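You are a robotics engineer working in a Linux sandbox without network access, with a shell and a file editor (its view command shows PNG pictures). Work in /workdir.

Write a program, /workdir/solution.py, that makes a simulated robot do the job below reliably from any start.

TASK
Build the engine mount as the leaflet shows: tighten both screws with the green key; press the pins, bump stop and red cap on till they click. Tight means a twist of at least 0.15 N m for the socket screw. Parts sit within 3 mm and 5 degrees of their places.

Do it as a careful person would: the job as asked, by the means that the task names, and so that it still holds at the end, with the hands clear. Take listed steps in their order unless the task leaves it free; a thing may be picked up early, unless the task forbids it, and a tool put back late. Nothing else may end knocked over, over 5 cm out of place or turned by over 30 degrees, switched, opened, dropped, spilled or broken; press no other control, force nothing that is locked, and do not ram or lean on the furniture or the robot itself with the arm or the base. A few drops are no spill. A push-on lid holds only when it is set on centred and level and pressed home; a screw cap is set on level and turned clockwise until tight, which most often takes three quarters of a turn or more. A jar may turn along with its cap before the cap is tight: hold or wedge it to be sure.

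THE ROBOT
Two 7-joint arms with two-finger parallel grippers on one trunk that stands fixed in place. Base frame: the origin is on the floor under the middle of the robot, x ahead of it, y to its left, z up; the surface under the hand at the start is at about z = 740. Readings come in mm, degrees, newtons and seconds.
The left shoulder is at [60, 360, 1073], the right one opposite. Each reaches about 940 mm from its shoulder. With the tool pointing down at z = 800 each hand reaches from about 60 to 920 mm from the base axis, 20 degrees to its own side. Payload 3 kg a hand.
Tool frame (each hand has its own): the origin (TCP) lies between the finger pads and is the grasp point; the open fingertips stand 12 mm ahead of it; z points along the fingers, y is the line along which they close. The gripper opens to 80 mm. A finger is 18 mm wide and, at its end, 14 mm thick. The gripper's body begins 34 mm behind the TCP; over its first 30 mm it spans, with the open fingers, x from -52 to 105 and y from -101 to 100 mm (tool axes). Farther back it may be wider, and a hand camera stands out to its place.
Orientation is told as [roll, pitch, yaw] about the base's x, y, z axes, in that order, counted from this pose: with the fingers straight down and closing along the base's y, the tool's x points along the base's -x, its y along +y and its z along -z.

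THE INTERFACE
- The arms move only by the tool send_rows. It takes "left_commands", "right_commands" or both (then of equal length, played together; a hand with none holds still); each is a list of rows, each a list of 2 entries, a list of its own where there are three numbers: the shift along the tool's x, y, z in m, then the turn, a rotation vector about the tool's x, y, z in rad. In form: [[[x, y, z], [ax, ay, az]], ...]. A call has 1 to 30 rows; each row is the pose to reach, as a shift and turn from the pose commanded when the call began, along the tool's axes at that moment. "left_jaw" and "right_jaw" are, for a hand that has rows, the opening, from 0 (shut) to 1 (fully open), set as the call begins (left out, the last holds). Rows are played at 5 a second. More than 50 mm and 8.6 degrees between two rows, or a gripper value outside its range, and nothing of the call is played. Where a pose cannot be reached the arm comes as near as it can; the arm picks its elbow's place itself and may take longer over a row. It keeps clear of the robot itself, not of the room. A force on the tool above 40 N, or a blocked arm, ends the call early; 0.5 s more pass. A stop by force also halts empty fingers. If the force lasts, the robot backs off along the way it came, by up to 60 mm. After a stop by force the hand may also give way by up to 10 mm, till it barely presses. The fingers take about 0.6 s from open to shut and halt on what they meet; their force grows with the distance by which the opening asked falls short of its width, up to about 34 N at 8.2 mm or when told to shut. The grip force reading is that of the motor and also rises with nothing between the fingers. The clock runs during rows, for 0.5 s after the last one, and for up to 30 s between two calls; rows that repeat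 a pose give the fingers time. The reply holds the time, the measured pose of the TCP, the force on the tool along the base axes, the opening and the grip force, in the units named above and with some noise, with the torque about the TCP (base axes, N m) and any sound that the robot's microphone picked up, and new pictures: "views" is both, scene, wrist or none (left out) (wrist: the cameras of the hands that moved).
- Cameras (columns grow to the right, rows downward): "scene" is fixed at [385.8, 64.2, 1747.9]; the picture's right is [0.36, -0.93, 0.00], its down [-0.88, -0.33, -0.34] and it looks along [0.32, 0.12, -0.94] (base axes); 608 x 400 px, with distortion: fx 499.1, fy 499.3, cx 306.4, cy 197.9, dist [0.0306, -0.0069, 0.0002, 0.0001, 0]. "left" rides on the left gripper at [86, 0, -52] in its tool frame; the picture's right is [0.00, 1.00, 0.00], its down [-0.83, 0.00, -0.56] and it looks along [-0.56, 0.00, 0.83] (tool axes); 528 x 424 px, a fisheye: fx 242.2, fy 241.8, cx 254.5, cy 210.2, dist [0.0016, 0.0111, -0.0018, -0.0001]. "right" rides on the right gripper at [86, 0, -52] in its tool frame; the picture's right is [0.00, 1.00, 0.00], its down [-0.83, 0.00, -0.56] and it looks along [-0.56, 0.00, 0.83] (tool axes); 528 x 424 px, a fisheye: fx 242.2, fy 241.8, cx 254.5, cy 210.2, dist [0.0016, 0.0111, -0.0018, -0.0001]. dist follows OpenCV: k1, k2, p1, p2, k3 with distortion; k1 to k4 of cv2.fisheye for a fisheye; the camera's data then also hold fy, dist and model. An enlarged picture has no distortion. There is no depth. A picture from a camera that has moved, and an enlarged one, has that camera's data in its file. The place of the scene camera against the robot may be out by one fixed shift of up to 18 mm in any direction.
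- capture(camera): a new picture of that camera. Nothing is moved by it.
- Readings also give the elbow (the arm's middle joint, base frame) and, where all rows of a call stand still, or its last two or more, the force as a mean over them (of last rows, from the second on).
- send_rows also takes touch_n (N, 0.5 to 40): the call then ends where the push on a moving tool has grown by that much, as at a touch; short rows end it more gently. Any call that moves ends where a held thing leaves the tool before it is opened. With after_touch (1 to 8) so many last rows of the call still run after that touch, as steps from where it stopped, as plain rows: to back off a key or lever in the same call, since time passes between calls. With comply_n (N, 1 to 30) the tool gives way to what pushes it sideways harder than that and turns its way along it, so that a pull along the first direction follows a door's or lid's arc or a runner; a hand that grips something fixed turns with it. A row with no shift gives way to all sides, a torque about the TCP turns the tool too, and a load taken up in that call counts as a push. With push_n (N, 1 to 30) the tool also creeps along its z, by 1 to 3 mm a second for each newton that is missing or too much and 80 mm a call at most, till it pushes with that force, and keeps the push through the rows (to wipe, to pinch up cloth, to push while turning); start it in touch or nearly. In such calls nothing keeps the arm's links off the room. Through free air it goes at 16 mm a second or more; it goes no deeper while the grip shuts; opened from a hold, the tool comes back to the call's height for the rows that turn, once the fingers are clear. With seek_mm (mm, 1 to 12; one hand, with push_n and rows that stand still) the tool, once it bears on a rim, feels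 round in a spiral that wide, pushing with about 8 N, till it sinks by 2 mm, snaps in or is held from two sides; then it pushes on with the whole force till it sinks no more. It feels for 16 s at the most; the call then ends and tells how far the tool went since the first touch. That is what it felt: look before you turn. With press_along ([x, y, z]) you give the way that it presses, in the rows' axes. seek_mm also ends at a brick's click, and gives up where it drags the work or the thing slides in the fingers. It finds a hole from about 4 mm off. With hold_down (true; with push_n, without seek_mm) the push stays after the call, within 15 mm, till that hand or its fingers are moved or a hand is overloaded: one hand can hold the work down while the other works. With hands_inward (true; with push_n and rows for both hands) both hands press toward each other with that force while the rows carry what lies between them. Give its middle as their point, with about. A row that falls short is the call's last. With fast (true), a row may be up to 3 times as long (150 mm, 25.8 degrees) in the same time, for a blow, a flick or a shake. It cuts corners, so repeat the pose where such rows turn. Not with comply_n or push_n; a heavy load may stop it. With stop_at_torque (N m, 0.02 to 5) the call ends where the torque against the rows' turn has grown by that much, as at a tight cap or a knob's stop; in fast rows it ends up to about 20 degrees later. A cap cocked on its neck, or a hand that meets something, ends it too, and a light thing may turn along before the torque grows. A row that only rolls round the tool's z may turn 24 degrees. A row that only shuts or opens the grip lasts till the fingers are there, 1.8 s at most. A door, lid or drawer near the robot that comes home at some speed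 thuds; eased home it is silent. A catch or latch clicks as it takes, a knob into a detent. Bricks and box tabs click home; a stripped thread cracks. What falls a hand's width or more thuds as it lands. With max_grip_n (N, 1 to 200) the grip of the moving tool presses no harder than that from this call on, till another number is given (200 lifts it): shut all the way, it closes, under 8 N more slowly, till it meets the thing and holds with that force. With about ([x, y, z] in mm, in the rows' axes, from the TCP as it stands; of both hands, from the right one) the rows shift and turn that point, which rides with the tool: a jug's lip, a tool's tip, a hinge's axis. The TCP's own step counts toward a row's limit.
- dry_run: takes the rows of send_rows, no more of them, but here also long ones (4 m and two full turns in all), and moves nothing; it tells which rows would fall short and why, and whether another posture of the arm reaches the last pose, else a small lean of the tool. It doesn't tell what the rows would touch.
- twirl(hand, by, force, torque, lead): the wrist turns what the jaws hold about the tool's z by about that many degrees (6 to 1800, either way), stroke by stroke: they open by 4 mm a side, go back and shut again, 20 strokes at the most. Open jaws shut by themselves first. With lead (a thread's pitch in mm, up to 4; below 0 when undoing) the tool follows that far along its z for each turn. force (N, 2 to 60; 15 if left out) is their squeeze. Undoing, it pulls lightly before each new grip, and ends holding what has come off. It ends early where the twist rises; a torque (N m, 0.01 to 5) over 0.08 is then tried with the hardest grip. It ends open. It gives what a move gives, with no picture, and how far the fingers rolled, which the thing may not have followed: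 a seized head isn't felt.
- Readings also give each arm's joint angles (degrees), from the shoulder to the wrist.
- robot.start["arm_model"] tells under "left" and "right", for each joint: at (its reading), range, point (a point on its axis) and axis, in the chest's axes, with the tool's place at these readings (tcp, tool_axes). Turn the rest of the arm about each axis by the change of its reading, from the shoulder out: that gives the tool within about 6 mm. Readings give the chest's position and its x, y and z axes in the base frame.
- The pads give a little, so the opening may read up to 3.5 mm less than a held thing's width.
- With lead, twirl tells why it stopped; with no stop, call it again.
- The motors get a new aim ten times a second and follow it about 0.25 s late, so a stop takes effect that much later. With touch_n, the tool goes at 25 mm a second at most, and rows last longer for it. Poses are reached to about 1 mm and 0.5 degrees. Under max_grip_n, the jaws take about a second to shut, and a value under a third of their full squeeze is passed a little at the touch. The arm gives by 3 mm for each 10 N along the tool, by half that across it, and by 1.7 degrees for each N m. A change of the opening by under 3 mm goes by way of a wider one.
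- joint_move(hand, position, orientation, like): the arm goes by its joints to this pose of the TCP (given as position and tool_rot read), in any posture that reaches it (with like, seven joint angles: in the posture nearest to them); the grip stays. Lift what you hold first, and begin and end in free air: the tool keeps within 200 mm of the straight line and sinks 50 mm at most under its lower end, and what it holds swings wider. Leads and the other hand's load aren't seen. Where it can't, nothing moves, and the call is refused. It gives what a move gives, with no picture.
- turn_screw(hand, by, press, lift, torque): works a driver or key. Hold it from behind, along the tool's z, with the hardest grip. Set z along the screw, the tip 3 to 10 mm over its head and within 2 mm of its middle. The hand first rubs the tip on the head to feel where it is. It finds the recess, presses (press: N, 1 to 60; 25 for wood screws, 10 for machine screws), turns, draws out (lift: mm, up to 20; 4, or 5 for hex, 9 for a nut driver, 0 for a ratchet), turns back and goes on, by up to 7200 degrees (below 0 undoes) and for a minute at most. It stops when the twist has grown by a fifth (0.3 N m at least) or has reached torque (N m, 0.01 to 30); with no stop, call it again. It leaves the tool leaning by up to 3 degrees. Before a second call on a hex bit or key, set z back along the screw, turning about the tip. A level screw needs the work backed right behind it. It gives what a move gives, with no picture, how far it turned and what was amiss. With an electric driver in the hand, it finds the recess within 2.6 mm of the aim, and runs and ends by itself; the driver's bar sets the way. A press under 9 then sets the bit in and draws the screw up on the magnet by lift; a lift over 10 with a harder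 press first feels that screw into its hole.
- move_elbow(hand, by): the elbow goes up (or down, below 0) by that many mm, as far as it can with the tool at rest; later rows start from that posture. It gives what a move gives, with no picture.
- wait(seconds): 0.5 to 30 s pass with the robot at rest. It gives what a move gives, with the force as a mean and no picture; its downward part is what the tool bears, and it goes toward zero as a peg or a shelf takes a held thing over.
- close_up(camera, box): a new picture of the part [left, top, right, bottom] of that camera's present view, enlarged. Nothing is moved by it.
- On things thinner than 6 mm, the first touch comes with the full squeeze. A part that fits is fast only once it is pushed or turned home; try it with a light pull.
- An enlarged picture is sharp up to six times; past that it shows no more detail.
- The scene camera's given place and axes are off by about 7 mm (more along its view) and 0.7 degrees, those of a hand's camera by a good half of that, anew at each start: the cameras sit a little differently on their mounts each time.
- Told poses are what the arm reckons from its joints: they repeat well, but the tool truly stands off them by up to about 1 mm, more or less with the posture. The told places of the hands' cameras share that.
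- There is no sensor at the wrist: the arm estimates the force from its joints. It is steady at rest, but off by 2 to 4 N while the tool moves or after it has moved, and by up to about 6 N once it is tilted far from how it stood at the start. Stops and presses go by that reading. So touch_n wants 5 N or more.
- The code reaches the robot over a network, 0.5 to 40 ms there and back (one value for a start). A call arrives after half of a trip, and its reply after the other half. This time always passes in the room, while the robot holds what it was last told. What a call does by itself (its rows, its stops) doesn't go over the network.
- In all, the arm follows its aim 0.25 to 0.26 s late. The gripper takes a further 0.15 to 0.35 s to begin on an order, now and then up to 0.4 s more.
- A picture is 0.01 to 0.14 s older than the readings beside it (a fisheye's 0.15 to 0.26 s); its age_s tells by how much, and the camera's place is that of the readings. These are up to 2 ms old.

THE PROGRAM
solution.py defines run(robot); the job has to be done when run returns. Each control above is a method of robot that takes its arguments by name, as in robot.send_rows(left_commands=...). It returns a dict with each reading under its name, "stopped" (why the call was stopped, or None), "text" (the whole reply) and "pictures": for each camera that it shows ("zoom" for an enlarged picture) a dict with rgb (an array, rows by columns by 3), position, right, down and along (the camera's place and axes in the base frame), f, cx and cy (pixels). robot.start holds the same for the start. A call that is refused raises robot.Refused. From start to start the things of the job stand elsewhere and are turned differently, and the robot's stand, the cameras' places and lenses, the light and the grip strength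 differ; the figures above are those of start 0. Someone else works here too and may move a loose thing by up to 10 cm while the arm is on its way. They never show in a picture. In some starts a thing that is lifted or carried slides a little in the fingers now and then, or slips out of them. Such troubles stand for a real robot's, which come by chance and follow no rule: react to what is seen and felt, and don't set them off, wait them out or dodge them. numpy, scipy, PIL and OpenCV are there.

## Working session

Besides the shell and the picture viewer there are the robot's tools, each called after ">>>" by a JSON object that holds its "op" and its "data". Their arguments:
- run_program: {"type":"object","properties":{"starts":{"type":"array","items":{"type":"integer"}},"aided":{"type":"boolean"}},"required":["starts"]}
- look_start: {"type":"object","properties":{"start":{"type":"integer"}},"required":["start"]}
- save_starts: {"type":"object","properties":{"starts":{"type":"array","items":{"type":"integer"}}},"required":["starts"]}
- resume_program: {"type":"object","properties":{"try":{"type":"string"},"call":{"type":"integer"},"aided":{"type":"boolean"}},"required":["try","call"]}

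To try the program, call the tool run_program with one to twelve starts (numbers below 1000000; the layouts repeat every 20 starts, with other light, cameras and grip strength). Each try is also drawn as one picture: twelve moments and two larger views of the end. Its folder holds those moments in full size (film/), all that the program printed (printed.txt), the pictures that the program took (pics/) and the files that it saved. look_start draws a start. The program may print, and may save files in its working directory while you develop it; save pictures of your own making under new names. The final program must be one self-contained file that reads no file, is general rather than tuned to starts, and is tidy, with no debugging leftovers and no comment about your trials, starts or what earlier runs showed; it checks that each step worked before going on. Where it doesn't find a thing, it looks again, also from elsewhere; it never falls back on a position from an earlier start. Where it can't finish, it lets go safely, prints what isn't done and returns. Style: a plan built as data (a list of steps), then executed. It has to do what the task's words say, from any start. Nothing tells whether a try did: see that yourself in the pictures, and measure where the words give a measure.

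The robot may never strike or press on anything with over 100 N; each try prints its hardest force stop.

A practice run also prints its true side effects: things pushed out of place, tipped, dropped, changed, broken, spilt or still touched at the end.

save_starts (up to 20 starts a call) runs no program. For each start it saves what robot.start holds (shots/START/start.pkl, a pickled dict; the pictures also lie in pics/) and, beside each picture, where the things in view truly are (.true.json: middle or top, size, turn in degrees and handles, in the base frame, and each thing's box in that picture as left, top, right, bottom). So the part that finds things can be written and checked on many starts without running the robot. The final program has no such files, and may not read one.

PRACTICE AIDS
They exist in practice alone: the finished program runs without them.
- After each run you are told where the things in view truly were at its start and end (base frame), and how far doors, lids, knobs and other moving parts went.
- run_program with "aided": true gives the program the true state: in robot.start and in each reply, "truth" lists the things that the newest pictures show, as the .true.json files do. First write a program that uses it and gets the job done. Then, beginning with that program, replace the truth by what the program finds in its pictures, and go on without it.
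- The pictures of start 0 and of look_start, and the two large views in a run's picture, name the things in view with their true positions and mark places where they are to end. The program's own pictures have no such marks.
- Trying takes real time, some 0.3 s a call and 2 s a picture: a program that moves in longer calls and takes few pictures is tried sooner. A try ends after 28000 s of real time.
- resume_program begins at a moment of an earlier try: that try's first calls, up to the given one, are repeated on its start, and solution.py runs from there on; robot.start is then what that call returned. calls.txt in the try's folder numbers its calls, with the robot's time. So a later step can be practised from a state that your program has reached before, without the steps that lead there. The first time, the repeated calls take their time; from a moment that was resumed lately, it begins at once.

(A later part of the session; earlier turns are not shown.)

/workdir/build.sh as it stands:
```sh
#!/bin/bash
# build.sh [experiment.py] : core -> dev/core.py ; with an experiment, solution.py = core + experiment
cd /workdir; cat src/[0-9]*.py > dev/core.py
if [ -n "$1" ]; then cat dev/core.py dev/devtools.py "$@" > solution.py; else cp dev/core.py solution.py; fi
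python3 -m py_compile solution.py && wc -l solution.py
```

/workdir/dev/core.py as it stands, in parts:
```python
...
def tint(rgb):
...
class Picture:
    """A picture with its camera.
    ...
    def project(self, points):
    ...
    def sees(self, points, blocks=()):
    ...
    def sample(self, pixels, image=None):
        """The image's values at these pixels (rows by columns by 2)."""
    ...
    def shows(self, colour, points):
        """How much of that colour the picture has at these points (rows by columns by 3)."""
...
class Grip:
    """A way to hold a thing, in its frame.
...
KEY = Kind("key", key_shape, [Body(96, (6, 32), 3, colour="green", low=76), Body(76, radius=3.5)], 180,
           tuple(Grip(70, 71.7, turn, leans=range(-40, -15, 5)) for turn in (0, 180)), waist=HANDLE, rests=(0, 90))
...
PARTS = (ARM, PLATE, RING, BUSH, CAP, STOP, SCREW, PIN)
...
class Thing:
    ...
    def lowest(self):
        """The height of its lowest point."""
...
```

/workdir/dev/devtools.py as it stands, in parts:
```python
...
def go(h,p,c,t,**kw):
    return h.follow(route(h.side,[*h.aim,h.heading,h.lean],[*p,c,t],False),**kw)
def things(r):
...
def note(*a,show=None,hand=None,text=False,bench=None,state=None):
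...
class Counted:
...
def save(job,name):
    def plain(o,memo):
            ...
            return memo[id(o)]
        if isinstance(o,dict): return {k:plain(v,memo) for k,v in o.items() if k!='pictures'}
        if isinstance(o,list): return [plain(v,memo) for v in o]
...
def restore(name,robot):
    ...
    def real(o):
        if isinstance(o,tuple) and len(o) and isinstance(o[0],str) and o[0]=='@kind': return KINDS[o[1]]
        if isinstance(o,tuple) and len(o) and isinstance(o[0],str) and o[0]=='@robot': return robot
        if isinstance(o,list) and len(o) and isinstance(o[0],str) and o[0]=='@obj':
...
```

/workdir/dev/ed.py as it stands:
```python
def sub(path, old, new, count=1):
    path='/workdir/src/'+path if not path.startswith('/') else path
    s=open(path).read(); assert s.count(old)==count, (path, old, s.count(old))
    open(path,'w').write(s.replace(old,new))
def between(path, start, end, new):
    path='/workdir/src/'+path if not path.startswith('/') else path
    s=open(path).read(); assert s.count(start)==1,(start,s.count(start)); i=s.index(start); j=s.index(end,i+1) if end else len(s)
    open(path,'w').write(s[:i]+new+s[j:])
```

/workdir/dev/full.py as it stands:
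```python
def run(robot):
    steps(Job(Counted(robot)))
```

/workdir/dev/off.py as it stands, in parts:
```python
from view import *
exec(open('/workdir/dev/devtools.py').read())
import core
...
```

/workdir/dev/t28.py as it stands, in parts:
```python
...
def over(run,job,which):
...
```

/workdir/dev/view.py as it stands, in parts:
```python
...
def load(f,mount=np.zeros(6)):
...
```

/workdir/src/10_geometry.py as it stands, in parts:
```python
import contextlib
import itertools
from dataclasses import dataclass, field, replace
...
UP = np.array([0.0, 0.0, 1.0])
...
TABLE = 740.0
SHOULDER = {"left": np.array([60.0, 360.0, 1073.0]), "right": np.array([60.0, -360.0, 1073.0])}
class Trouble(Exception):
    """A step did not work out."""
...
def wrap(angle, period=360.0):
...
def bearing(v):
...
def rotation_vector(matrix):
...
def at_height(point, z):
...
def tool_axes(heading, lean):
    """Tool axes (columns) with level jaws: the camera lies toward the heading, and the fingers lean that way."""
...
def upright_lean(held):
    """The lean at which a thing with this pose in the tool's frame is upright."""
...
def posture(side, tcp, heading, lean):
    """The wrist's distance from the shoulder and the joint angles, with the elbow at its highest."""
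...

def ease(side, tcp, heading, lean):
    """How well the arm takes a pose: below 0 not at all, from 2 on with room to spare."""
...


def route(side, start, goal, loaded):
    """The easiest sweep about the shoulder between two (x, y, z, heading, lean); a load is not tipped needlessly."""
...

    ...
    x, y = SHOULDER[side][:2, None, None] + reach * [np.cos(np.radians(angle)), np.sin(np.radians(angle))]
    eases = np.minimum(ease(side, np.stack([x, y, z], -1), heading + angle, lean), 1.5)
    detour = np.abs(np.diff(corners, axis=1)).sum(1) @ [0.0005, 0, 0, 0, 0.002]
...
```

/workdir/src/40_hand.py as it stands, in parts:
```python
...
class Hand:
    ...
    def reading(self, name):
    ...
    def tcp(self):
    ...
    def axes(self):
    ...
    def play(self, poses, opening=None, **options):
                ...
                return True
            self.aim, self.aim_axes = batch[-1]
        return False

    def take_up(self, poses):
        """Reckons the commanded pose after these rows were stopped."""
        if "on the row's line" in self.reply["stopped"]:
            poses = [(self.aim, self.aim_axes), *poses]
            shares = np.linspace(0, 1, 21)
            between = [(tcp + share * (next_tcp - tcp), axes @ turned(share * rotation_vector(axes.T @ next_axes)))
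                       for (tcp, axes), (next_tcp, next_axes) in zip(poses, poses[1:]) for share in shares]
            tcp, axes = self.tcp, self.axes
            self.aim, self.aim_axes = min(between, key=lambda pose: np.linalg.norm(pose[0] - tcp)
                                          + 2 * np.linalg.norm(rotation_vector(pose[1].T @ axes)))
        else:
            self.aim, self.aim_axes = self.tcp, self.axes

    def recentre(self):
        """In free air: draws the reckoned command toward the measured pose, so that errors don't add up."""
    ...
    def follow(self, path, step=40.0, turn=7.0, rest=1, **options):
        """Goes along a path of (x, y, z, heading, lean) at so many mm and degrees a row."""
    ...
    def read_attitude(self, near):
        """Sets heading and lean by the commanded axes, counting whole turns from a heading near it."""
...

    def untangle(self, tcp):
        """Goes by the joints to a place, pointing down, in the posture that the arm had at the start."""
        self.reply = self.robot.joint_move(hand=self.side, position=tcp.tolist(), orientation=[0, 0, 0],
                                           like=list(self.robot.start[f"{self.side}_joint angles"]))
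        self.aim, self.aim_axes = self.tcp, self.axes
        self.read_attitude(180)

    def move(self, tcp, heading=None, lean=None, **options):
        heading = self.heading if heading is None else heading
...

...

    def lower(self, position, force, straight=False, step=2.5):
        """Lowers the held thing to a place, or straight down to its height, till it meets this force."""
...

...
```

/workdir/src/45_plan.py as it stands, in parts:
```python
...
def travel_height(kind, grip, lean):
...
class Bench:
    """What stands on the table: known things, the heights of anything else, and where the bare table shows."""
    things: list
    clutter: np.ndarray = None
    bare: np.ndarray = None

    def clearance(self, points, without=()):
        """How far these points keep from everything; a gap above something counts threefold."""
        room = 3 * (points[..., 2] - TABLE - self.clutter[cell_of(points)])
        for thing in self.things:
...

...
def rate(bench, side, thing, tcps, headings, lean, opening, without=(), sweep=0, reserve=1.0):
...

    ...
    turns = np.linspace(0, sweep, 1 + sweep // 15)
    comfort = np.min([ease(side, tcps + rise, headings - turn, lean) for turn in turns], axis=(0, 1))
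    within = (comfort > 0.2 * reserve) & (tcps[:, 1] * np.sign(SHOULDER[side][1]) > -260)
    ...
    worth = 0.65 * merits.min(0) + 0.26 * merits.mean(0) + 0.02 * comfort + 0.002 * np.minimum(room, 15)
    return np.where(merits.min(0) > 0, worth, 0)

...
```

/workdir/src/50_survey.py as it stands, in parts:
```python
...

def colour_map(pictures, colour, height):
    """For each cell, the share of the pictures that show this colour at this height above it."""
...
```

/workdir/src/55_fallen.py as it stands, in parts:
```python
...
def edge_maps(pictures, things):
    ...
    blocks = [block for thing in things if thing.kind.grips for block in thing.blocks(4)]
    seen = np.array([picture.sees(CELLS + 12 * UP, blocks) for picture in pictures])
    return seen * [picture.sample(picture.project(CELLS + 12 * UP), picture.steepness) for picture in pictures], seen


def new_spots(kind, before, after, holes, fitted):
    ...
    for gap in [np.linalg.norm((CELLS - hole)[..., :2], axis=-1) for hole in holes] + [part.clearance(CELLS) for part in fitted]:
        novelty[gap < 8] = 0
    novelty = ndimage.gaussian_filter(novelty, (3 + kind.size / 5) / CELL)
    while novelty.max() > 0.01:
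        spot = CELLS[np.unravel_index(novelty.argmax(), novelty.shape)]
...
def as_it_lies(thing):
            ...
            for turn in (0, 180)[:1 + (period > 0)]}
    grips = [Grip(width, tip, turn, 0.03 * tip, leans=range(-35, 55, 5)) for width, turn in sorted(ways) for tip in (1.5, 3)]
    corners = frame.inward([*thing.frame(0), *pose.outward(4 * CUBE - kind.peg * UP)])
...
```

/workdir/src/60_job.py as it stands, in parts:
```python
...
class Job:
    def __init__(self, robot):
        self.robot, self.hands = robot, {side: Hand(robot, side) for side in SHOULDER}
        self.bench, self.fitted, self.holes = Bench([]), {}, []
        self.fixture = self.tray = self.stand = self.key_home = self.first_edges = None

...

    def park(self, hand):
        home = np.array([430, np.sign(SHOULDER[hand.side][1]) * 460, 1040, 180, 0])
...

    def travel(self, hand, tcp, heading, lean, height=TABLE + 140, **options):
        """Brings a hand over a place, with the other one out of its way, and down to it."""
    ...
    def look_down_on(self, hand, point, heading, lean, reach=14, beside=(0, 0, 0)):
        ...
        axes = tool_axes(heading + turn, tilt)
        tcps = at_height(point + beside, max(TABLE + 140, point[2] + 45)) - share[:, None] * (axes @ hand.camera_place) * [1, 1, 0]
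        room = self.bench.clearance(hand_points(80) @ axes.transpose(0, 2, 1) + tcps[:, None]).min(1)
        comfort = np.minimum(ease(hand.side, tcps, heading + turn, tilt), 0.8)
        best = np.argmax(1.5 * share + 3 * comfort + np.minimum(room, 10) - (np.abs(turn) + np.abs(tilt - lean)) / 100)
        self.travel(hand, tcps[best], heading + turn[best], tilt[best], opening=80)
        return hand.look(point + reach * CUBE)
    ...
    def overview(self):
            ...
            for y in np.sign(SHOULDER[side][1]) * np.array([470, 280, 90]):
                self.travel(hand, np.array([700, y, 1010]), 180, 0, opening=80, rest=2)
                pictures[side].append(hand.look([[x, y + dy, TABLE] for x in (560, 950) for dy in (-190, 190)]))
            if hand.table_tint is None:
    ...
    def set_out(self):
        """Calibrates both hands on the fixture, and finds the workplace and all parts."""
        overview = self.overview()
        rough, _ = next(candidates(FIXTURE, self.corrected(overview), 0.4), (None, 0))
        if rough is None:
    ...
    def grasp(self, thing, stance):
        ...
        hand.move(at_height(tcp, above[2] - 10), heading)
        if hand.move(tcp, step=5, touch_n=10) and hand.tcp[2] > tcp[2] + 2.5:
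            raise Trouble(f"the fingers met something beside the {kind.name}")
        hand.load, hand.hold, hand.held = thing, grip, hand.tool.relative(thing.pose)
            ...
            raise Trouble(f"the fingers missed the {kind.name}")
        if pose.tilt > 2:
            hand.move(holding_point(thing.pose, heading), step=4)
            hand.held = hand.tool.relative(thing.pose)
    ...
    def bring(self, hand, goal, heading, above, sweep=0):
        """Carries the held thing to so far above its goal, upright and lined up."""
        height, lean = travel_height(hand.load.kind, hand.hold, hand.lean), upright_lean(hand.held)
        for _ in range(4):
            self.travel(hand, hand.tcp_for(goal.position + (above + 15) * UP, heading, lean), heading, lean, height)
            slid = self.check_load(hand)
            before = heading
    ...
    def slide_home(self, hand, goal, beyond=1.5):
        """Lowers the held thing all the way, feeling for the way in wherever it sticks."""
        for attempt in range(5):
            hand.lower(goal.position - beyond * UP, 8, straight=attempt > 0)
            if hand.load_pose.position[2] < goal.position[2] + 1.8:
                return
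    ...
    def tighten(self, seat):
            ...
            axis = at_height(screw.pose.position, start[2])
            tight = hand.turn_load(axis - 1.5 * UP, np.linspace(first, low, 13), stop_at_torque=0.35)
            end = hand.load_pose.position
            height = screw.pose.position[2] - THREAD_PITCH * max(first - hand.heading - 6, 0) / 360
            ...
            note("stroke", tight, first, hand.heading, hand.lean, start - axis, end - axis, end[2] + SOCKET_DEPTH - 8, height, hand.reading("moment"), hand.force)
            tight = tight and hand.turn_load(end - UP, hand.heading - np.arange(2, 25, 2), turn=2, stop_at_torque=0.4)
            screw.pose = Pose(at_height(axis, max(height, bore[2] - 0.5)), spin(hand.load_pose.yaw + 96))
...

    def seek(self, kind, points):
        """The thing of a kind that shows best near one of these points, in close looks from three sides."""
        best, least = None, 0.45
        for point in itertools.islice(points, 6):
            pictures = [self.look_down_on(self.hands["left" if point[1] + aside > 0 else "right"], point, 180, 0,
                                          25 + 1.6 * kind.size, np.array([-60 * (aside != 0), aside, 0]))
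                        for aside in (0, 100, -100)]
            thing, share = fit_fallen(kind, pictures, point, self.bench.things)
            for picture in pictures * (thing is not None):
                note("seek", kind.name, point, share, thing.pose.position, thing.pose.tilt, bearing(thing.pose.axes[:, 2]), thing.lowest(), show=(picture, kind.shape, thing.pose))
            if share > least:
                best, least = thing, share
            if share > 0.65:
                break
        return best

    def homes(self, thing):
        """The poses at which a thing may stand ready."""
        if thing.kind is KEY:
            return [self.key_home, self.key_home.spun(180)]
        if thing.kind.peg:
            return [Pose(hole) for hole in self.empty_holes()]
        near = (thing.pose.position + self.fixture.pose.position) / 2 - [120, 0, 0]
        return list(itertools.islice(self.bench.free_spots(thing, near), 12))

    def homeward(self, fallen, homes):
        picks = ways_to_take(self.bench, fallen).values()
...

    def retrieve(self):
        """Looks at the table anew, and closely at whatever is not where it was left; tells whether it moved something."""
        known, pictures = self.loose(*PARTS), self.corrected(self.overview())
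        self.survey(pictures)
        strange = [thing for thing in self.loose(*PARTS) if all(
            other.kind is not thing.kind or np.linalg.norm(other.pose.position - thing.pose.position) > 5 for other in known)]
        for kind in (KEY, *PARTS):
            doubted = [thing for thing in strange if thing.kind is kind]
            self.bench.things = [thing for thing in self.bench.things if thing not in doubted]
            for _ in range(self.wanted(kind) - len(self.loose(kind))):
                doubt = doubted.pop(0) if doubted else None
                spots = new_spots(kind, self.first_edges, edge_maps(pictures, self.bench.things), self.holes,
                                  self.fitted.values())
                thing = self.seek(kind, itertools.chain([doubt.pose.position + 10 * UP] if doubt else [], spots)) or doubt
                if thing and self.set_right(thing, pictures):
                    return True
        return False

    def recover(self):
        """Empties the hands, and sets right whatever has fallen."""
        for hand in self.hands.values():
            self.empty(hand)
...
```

```bash
cd /workdir && cat > tmp/e.py <<'E'
import sys; sys.path.insert(0,'/workdir/dev')
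from ed import *
G='10_geometry.py'; H='40_hand.py'; P='45_plan.py'; S='50_survey.py'; F='55_fallen.py'; J='60_job.py'
between(G,'def ease(','def route(','''def ease(side, tcp, heading, lean, wall=-np.inf):
    """How well the arm takes a pose beside a wall on its right: below 0 not at all, from 2 on with room to spare."""
    span, q = posture(side, tcp, heading, lean)
    roll = q[..., 0] + 180 - (heading if side == "right" else 360 - heading)
    elbow_out = np.minimum(np.minimum((roll + 222) / 10, (lean - 10) / 10), 0.9)
    rightmost = np.asarray(tcp)[..., 1] - np.maximum(110, 260 * tool_axes(heading, lean)[..., 1, 2] + 85)
    limits = [(714 - span) / 8, (q[..., 1] + 8) / 5, (130 - np.abs(q[..., 4])) / 20, (q[..., 5] - 2) / 10,
              np.maximum((q[..., 6] + 205) / 10, elbow_out), (115 - q[..., 6]) / 10, (rightmost - wall - 10) / 15]
    return np.minimum(np.min(limits, axis=0), 3)


''')
sub(G,'def route(side, start, goal, loaded):','def route(side, start, goal, loaded, wall):')
sub(G,'heading + angle, lean), 1.5)','heading + angle, lean, wall), 1.5)')
sub('../dev/devtools.py','[*p,c,t],False)','[*p,c,t],False,-1e3)')
# out of reach
sub(H,'''            self.aim, self.aim_axes = batch[-1]
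        return False
''','''            self.aim, self.aim_axes = batch[-1]
            if "out of reach" in self.reply["text"]:
                short = self.distance_to(*batch[-1])
                note("SHORT", short, hand=self)
                self.aim, self.aim_axes = self.tcp, self.axes
                if short > 6:
                    return True
        return False

    def distance_to(self, tcp, axes):
        """How far the tool is from a pose; a degree counts as 2 mm."""
        return np.linalg.norm(tcp - self.tcp) + 2 * np.linalg.norm(rotation_vector(axes.T @ self.axes))
''')
sub(H,'''            tcp, axes = self.tcp, self.axes
            self.aim, self.aim_axes = min(between, key=lambda pose: np.linalg.norm(pose[0] - tcp)
                                          + 2 * np.linalg.norm(rotation_vector(pose[1].T @ axes)))
''','''            self.aim, self.aim_axes = min(between, key=lambda pose: self.distance_to(*pose))
''')
sub(H,'''    def untangle(self, tcp):
        """Goes by the joints to a place, pointing down, in the posture that the arm had at the start."""
        self.reply = self.robot.joint_move(hand=self.side, position=tcp.tolist(), orientation=[0, 0, 0],
                                           like=list(self.robot.start[f"{self.side}_joint angles"]))
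''','''    def raise_elbow(self):
        """Lifts the elbow if it has swung far to the side."""
        if abs(self.reading("joint angles")[2]) > 50:
            note("ELBOW", hand=self)
            self.reply = self.robot.move_elbow(hand=self.side, by=150)
            note("raised", hand=self)
            self.aim, self.aim_axes = self.tcp, self.axes

    def untangle(self, tcp):
        """Goes by the joints to a place, pointing down, with the elbow up."""
        self.reply = self.robot.joint_move(hand=self.side, position=tcp.tolist(), orientation=[0, 0, 0],
                                           like=posture("right", tcp * [1, 0, 1] + SHOULDER["right"] * [0, 1, 0], 180, 0)[1].tolist())
''')
sub(P,'''    """What stands on the table: known things, the heights of anything else, and where the bare table shows."""
    things: list
''','''    """What stands on the table: known things, the heights of anything else, and where the bare table shows.

    wall is the y of the wall at its right end; misses are the TCPs and headings at which a grasp has failed.
    """
    wall: float
    things: list = field(default_factory=list)
    misses: list = field(default_factory=list)
''')
sub(P,'headings - turn, lean) for turn in turns], axis=(0, 1))','headings - turn, lean, bench.wall) for turn in turns], axis=(0, 1))')
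sub(P,"> -260)","> -200)")
sub(P,'''    return np.where(merits.min(0) > 0, worth, 0)''','''    for tcp, heading in bench.misses:
        worth[(np.linalg.norm(tcps - tcp, axis=1) < 15) & (np.abs(wrap(headings - heading, 180)) < 25)] *= 0.4
    return np.where(merits.min(0) > 0, worth, 0)''')
sub(S,'''def colour_map(''','''def table_end(picture):
    """The y at which the green of the table ends on the right."""
    ys = np.arange(-1000, -450, 2.0)
    strip = np.stack(np.meshgrid(np.arange(560, 760, 5.0), ys, [TABLE], indexing="ij"), -1)[:, :, 0]
    redness = np.median(picture.sample(picture.project(strip), tint(picture.rgb))[..., 0], axis=0)
    return ys[ndimage.gaussian_filter1d(redness, 8, order=1).argmin()]


def colour_map(''')
sub(F,'''    seen = np.array([picture.sees(CELLS + 12 * UP, blocks) for picture in pictures])
    return seen * [picture.sample(picture.project(CELLS + 12 * UP), picture.steepness) for picture in pictures], seen
''','''    behind = [CELLS + (CELLS - picture.position) * [1, 1, 0] * 12 / (picture.position[2] - TABLE - 12) for picture in pictures]
    seen = np.array([picture.sees(points, blocks) for picture, points in zip(pictures, behind)])
    return seen * [picture.sample(picture.project(CELLS + 12 * UP), picture.steepness) for picture in pictures], seen
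''')
sub(F,'''        novelty[gap < 8] = 0
''','''        novelty[gap < 8] = 0
    novelty[np.min([np.linalg.norm((CELLS - shoulder)[..., :2], axis=-1) for shoulder in SHOULDER.values()], axis=0) > 930] = 0
''')
sub(F,'''Grip(width, tip, turn, 0.03 * tip, leans''','''Grip(width, tip, turn, 0.03 * tip + 0.002 * width, leans''')
sub(J,'''        self.bench, self.fitted, self.holes = Bench([]), {}, []
''','''        self.bench, self.fitted, self.holes = Bench(table_end(Picture(robot.start["pictures"]["right"]))), {}, []
        self.vantages, self.vantage, self.sought = itertools.cycle((700, 650, 750)), None, []
''')
between(J,'    def park(','    def travel(','''    def off_the_wall(self, point):
        return np.maximum(point, [-np.inf, self.bench.wall + 150, -np.inf])

    def park(self, hand):
        home = self.off_the_wall([550, np.sign(SHOULDER[hand.side][1]) * 450, TABLE + 165])
        if np.linalg.norm(hand.aim - home) > 3:
            try:
                self.sweep(hand, [*home, 180, 0], home[2])
            except Trouble:
                note("UNTANGLE", hand=hand)
                hand.move(at_height(hand.tcp, TABLE + 260))
                hand.untangle(np.array([650, 0.8 * SHOULDER[hand.side][1], TABLE + 260]))
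                self.sweep(hand, [*home, 180, 0], home[2])

    def sweep(self, hand, goal, height, **options):
        """Goes up to a height if the hand is lower, and over to (x, y, z, heading, lean)."""
        if hand.aim[2] < height - 1 and hand.move(at_height(hand.aim, height), step=25):
            raise Trouble("the hand was stopped on its way up")
        hand.raise_elbow()
        if hand.follow(route(hand.side, hand.stance, goal, hand.load is not None, self.bench.wall), **options):
            raise Trouble("the hand was stopped on its way")
        if np.linalg.norm(hand.tcp - hand.aim) > 2.5:
            note("OFF AIM", goal, hand.tcp - hand.aim, rotation_vector(hand.axes @ hand.aim_axes.T), hand=hand, text=True)
        hand.recentre()

''')
sub(J,"tcps = at_height(point + beside, max(","tcps = at_height(self.off_the_wall(point + beside), max(")
sub(J,"heading + turn, tilt), 0.8)","heading + turn, tilt, self.bench.wall), 0.8)")
sub(J,'''        self.travel(hand, tcps[best], heading''','''        if comfort[best] < -0.3 or room[best] < 2:
            raise Trouble("the hand can't look from there")
        self.travel(hand, tcps[best], heading''')
sub(J,'''                self.travel(hand, np.array([700, y, 1010]), 180, 0, opening=80, rest=2)
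''','''                self.travel(hand, self.off_the_wall([self.vantage, y, 1010]), 180, 0, opening=80, rest=2)
''')
sub(J,'''        overview = self.overview()
        rough''','''        self.vantage = next(self.vantages)
        overview = self.overview()
        rough''')
sub(J,'''        if hand.move(tcp, step=5, touch_n=10) and hand.tcp[2] > tcp[2] + 2.5:
            raise''','''        self.bench.misses.append((tcp, heading))
        if hand.move(tcp, step=5, touch_n=10) and hand.tcp[2] > tcp[2] + (5 if kind.inner else 2.5):
            raise''')
sub(J,'''        if pose.tilt > 2:
            hand.move(holding''','''        self.bench.misses.pop()
        if pose.tilt > 2:
            hand.move(holding''')
sub(J,'''            tight = hand.turn_load(axis - 1.5 * UP, np.linspace(first, low, 13), stop_at_torque=0.35)
''','''            tight = hand.twist(axis - 1.5 * UP, np.linspace(first, low, 13), 0.35)
''')
sub(J,'''hand.turn_load(end - UP, hand.heading - np.arange(2, 25, 2), turn=2, stop_at_torque=0.4)''','''hand.twist(end - UP, hand.heading - np.arange(2, 25, 2), 0.4, turn=2)''')
sub(H,'''    def lower(self''','''    def twist(self, place, headings, torque, **options):
        """Turns the held thing about a place; tells whether it came up against this torque."""
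        self.turn_load(place, headings, stop_at_torque=torque, **options)
        return "torque" in (self.reply["stopped"] or "")

    def lower(self''')
E
python3 tmp/e.py; grep -h "tight" runs/033_start32/log.txt | cut -c1-400 | head -3; grep -rh "amount asked" runs/0[23]*/printed.txt | head -2 | cut -c1-600; cat runs/03[35]*/log.txt | grep -o "q=\[[^]]*\]" | tr -d 'q=[]' | awk '{a=$3<0?-$3:$3; h[int(a/10)]++; g[int(($2+100)/5)*5-100]++} END{for(k in h) print "q3",k*10,h[k]; for(k in g) if(k+0<20) print "q2",k,g[k]}' | sort -k1,1 -k2n | tr '\n' ';'
```

```text
[377] == STEP 12 tighten screw 1 t 741.50 cpu 78 02:40:38
[670] tight 0.77 | p=[819.9  37.6 918.6] F=[-1.7  1.3 -0.2] M=[-0.15 -0.53  0.01] w=69.4 q=[ 33  57 -10  62  27  35 -34] 
[670] == STEP 13 tighten screw 2 t 1197.60 cpu 90 02:52:37
q2 -90 4;q2 -70 1;q2 -60 2;q2 -30 11;q3 0 326;q3 10 306;q3 20 334;q3 30 181;q3 40 55;q3 50 21;q3 60 5;q3 100 2;q3 110 2;q3 120 1;q3 130 1;
```

```bash
cd /workdir && grep -rh -i -e "twist" -e "torque" runs/02[2-9]*/printed.txt runs/02[2-9]*/log.txt 2>/dev/null | cut -c1-500 | head -3; python3 - <<'E'
import sys; sys.path.insert(0,'/workdir/dev')
import pickle
d,n=pickle.load(open('/workdir/runs/033_start32/state13.pkl','rb'))
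print([ (k,v[2]['reply'].get('stopped')) for k,v in d[2]['hands'].items()])
E
grep -h -E "q=\[ *-?[0-9]+ +-?[0-9]+ +-?([5-9][0-9]|1[0-9][0-9]) " runs/03[35]*/log.txt | sed -e 's/ F=.* q=/ q=/' | cut -c1-130 | awk 'NR%2==0' | head -18
```

```text
[430] turned 9 -11.24 [ -0.31  -0.56 -11.45] 174.00 [ 0.22 -0.06  0.08] stopped in row 9 (right hand): the torque grew by the amount asked; the commanded pose is now the measured one
[442] tight 1.74 | p=[ 814.3 -117.3  908. ] F=[ 2.3  0.5 -0.2] M=[0.19 0.02 0.04] w=69.8 q=[ 35  46 -20  86  10  26  17] stopped in row 3 (right hand): the torque grew by the amount asked; the
[522] tight -0.87 | p=[ 818.9 -204.7  906.5] F=[ 1.9 -1.4  0.1] M=[0.17 0.07 0.21] w=69.8 q=[ 15  41  -4  90  23  26 -36] stopped in row 3 (right hand): the torque grew by the amount asked; the
[('left', None), ('right', None)]
[134] gripped | p=[706.5 189.7 768.4] q=[  16   86   53   50  -72   42 -156] 
[246] let go | p=[ 818.2 -157.1  817.2] q=[ 44  72 -55  75 103  69  74] 
[290] gripped | p=[ 713.4 -290.8  771.8] q=[ 38  76 -58  68  58  92  -9] 
[306] let go | p=[817.9 -65.6 839.4] q=[  52   74  -50   58   31   52 -122] 
[327] lowered False [-1.99  1.12 -0.5 ] | p=[ 816.4 -154.6  840.4] q=[  50   68  -50   72   37   48 -135] 
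[333] let go | p=[ 817.1 -154.7  838.5] q=[  46   75  -53   56   34   66 -101] 
[683] tight 0.40 | p=[ 818.6 -156.   916.5] q=[ 48  60 -50  70  44  58   9] 
[507] tight 0.67 | p=[818.2 -16.3 920.2] q=[ 60  70 -56  66  32  43  43] 
[830] tight 0.11 | p=[ 820.4 -207.4  918.6] q=[ 52  58 -53  83  42  43  14] 
[203] lowered False [0.65 0.41 1.43] | p=[ 864.4 -108.6  797.2] q=[  -8   86   59   46  -58   52 -197] 
[275] lowered False [ 0.5 -0.2  1.3] | p=[ 868.7 -103.8  818.3] q=[  -6   80   52   49  -62   50 -164] 
[455] lowered False [ 0.61 -0.59 -0.  ] | p=[867.  -15.9 841.6] q=[  -6   86   60   51  -54   31 -200] 
[878] tight 0.79 | p=[823.8  -6.3 924.3] q=[ 61  68 -55  69  51  37   7] 
[303] gripped | p=[ 757.  -332.8  773.6] q=[ 131  -69 -127  108   14   -1   90] 
[314] felt [-1.3 -0.5 -5.3] | p=[ 720.8 -339.1  770.6] q=[ 139  -90 -109   60  -44   92 -118] the right tool went since the : [-1.
[316] let go | p=[ 721.  -339.   774.2] q=[ 139  -87 -112   62  -40   90 -118] 
```

```bash
cd /workdir && cat > tmp/e.py <<'E'
import sys; sys.path.insert(0,'/workdir/dev')
from ed import *
G='10_geometry.py'; H='40_hand.py'; P='45_plan.py'; S='50_survey.py'; F='55_fallen.py'; J='60_job.py'
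between(H,'    def raise_elbow(','    def move(','''    def untangle(self):
        """Goes by the joints to a place ahead of the shoulder, pointing down, with the elbow up."""
        note("UNTANGLE", hand=self)
        tcp = SHOULDER[self.side] * [1, 0.8, 1] + [590, 0, -60]
        self.move(at_height(self.aim, tcp[2]))
        self.reply = self.robot.joint_move(hand=self.side, position=tcp.tolist(), orientation=[0, 0, 0],
                                           like=posture(self.side, tcp, 180, 0)[1].tolist())
        self.aim, self.aim_axes = self.tcp, self.axes
        self.read_attitude(180)

''')
sub(J,'''                note("UNTANGLE", hand=hand)
                hand.move(at_height(hand.tcp, TABLE + 260))
                hand.untangle(np.array([650, 0.8 * SHOULDER[hand.side][1], TABLE + 260]))
''','''                hand.untangle()
''')
sub(J,'''        hand.raise_elbow()
''','''        if abs(hand.reading("joint angles")[2]) > 85:
            hand.untangle()
''')
between(J,'    def seek(','    def homes(','''    def seek(self, kind, points):
        """The thing of a kind that shows best near one of these points, in close looks from three sides.

        Points at which it was sought in vain are passed over.
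        """
        best, least = None, 0.57
        fresh = (point for point in points if all(np.linalg.norm(point - other) > 15 for other in self.sought[kind]))
        for point in itertools.islice(fresh, 6):
            pictures = []
            for aside in (0, 100, -100):
                with contextlib.suppress(Trouble):
                    pictures.append(self.look_down_on(self.hands["left" if point[1] + aside > 0 else "right"], point, 180, 0,
                                                      25 + 1.6 * kind.size, np.array([-60 * (aside != 0), aside, 0])))
            thing, share = fit_fallen(kind, pictures, point, self.bench.things) if len(pictures) > 1 else (None, 0)
            for picture in pictures * (thing is not None):
                note("seek", kind.name, point, share, thing.pose.position, thing.pose.tilt, bearing(thing.pose.axes[:, 2]), thing.lowest(), show=(picture, kind.shape, thing.pose))
            self.sought[kind].append(point)
            if share > least:
                best, least = thing, share
            if share > 0.65:
                break
        if best:
            self.sought[kind].clear()
        return best

''')
sub(J,"None, []\n        self.fixture","None, collections.defaultdict(list)\n        self.fixture")
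sub(G,"import contextlib\n","import collections\nimport contextlib\n")
between(J,'    def retrieve(','    def recover(','''    def retrieve(self):
        """Looks at the table anew, and closely at whatever is not where it was left; tells whether it moved something."""
        known, laid = self.loose(*PARTS), [thing for thing in self.bench.things if thing.kind.inner]
        pictures = self.corrected(self.overview())
        self.survey(pictures)
        strange = [thing for thing in self.loose(*PARTS) if all(
            other.kind is not thing.kind or np.linalg.norm(other.pose.position - thing.pose.position) > 5 for other in known)]
        for kind in (KEY, *PARTS):
            doubted = [thing for thing in strange if thing.kind is kind]
            self.bench.things = [thing for thing in self.bench.things if thing not in doubted]
            for _ in range(self.wanted(kind) - len(self.loose(kind))):
                clues = [thing.pose.position + 10 * UP for thing in laid + doubted[:1] if thing.kind.name == kind.name]
                spots = new_spots(kind, self.first_edges, edge_maps(pictures, self.bench.things), self.holes,
                                  self.fitted.values())
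                thing = self.seek(kind, itertools.chain(clues, spots, self.trail)) or next(iter(doubted), None)
                doubted = doubted[1:]
                if thing and self.set_right(thing, pictures):
                    return True
        return False

''')
sub(J,"        self.bench, self.fitted, self.holes = Bench(table_end(Picture(robot.start[\"pictures\"][\"right\"]))), {}, []\n        self.vantages, self.vantage, self.sought = itertools.cycle((700, 650, 750)), None, collections.defaultdict(list)\n",
'''        self.bench = Bench(table_end(Picture(robot.start["pictures"]["right"])))
        self.fitted, self.holes, self.trail, self.sought = {}, [], [], collections.defaultdict(list)
        self.vantages, self.vantage = [700, 650, 750], None
''')
sub(J,"        self.vantage = next(self.vantages)\n","        self.vantages.append(self.vantages.pop(0))\n")
sub(J,"self.off_the_wall([self.vantage, y, 1010])","self.off_the_wall([self.vantages[0], y, 1010])")
sub(J,"self.vantages, self.vantage = [700, 650, 750], None","self.vantages = [750, 700, 650]")
sub(J,'''        height, lean = travel_height(hand.load.kind, hand.hold, hand.lean), upright_lean(hand.held)
''','''        height, lean = travel_height(hand.load.kind, hand.hold, hand.lean), upright_lean(hand.held)
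        start, end = (at_height(point, TABLE + 10) for point in (hand.tcp, goal.position))
        self.trail = np.linspace(start, end, 2 + int(np.linalg.norm(end - start) / 45))
''')
sub('../dev/devtools.py',"        if isinstance(o,dict): return {k:plain(v,memo) for k,v in o.items() if k!='pictures'}","        if isinstance(o,collections.defaultdict): return ('@dd',)\n        if isinstance(o,dict): return {k:plain(v,memo) for k,v in o.items() if k!='pictures'}")
sub('../dev/devtools.py',"        if isinstance(o,tuple) and len(o) and isinstance(o[0],str) and o[0]=='@robot'","        if isinstance(o,tuple) and len(o) and isinstance(o[0],str) and o[0]=='@dd': return collections.defaultdict(list)\n        if isinstance(o,tuple) and len(o) and isinstance(o[0],str) and o[0]=='@robot'")
E
python3 tmp/e.py && ./build.sh && cat > dev/t37.py <<'E'
from view import *
foot={}
for s in range(20):
    st=pickle.load(open(f'/workdir/shots/{s}/start.pkl','rb')); foot[s]=table_end(Picture(st['pictures']['right']))
print(foot)
for f in sorted(glob.glob('/workdir/runs/03[1345]*/pics/000_right.png')):
    s=int(f.split('start')[1].split('/')[0]); print(s,table_end(load(f))-foot[s%20],end='; ')
print(posture('right',[550,-450,905],180,0),ease('right',[550,-445,905],180,0,-595),posture('left',[650,288,1013],180,0))
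E
cd dev && python3 t37.py; ls ../runs/033_start32/pics | head -4
```

```text
2238 solution.py
{0: np.float64(-584.0), 1: np.float64(-764.0), 2: np.float64(-778.0), 3: np.float64(-686.0), 4: np.float64(-786.0), 5: np.float64(-726.0), 6: np.float64(-626.0), 7: np.float64(-736.0), 8: np.float64(-738.0), 9: np.float64(-678.0), 10: np.float64(-730.0), 11: np.float64(-632.0), 12: np.float64(-618.0), 13: np.float64(-734.0), 14: np.float64(-674.0), 15: np.float64(-620.0), 16: np.float64(-724.0), 17: np.float64(-730.0), 18: np.float64(-630.0), 19: np.float64(-586.0)}
21 -8.0; 22 -10.0; 23 0.0; 25 6.0; 26 -16.0; 27 6.0; 28 8.0; 29 2.0; 34 -2.0; 37 10.0; 38 0.0; 39 18.0; 30 4.0; 31 16.0; 32 2.0; 33 2.0; 35 -10.0; 36 -8.0; 40 -4.0; 43 8.0; 44 20.0; 45 0.0; 54 -2.0; 59 10.0; 61 -12.0; 63 12.0; 66 -12.0; 67 -4.0; 69 -2.0; 1 0.0; 2 0.0; 3 0.0; 6 0.0; (np.float64(412.04656569634056), array([-10.41,   6.96,  -0.  , 137.52,   0.  ,  35.52, -10.41])) 2.0 (np.float64(527.2823254045923), array([  6.96,  11.2 ,   0.  , 112.89,   0.  ,  55.92,   6.96]))
000_left.json
000_left.png
000_right.json
000_right.png
```

```bash
cd /workdir && cat > tmp/e.py <<'E'
import sys; sys.path.insert(0,'/workdir/dev')
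from ed import *
J='60_job.py'
sub(J,'''            self.sought[kind].append(point)
            if share > least:
                best, least = thing, share
''','''            if share > least:
                best, least = thing, share
            else:
                self.sought[kind].append(point)
''')
sub(J,'''        if best:
            self.sought[kind].clear()
''','')
sub(J,'''        for attempt in range(5):
            try:
                if attempt:''','''        self.sought.clear()
        for attempt in range(6):
            try:
                if attempt:''')
E
python3 tmp/e.py; for r in runs/03[13]_*; do grep -B6 -m2 -E "TROUBLE.*slipped|STOP.*(left|leaves|slip)" $r/log.txt | grep -E "pick|TROUBLE|STOP|SOUND" | sed -e 's/ | .*//' | cut -c1-170 | sed "s|^|${r#runs/} |"; done | head -40
```

```text
031_start28 [323] pick screw <r c190 t30 w13 tip1.8 turn0 0.88> [ 713.89 -335.25  756.  ] [-0.2  -0.21  0.  ] 0.65 0.00 #52
031_start28 [331] SOUND heard thud
031_start28 [331] STOP stopped in row 9 (right hand): the held thing left the tool; the commanded pose is now the measured one
031_start37 [133] pick bush <r c320 t20 w28 tip14 turn0 1.00> [728.66  45.44 740.  ] [ 0.39 -0.35 -0.  ] 0.84 0.00 #13
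031_start37 [139] STOP stopped in row 6 (right hand): the held thing left the tool; the commanded pose is now the measured one
031_start39 [283] pick screw <l c10 t45 w13 tip1.8 turn0 0.88> [ 713.95 -139.99  756.  ] [ 0.68 -0.74  0.  ] 0.78 0.00 #46
031_start39 [291] SOUND heard thud
031_start39 [291] STOP stopped in row 20 (left hand): the held thing left the tool; the commanded pose is now the measured one
033_start30 [231] pick ring <l c50 t30 w40 tip2 turn0 0.98> [785.68 242.96 740.  ] [1.14 0.25 0.  ] 0.72 0.00 #32
033_start30 [238] SOUND heard thud
033_start30 [238] STOP stopped in row 13 (left hand): the held thing left the tool; the commanded pose is now the measured one
033_start30 [791] pick cap <r c390 t30 w15 tip6 turn0 0.87> [794.36  86.56 740.  ] [ 1.22  0.5  -0.  ] 0.77 0.00 #112
033_start30 [799] SOUND heard thud
033_start30 [799] STOP stopped in row 9 (right hand): the held thing left the tool; the commanded pose is now the measured one
033_start31 [808] pick pin <r c310 t20 w13 tip3 turn0 0.99> [ 761.59 -235.7   756.  ] [-0.03 -0.13  0.  ] 0.41 0.00 #119
033_start31 [816] STOP stopped in row 2 (right hand): the held thing left the tool; the commanded pose is now the measured one
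033_start33 [153] pick bush <l c40 t20 w28 tip14 turn0 1.00> [811.66 244.81 740.  ] [ 0.86  0.36 -0.  ] 0.63 0.00 #17
033_start33 [160] STOP stopped in row 1 (left hand): the held thing left the tool; the commanded pose is now the measured one
033_start44 [79] pick ring <r c330 t20 w40 tip2 turn0 0.98> [739.21  38.59 740.  ] [-0.6   0.33  0.  ] 0.78 0.00 #3
033_start44 [85] SOUND heard thud
033_start44 [85] STOP stopped in row 6 (right hand): the held thing left the tool; the commanded pose is now the measured one
033_start44 [213] pick bush <r c90 t20 w28 tip14 turn0 1.00> [ 686.7  -197.08  740.  ] [-0.35  1.31 -0.  ] 0.76 0.00 #25
033_start44 [219] SOUND heard thud
033_start44 [220] STOP stopped in row 1 (right hand): the held thing left the tool; the commanded pose is now the measured one
```

```bash
cd /workdir && ./build.sh dev/full.py
```

```text
2342 solution.py
```

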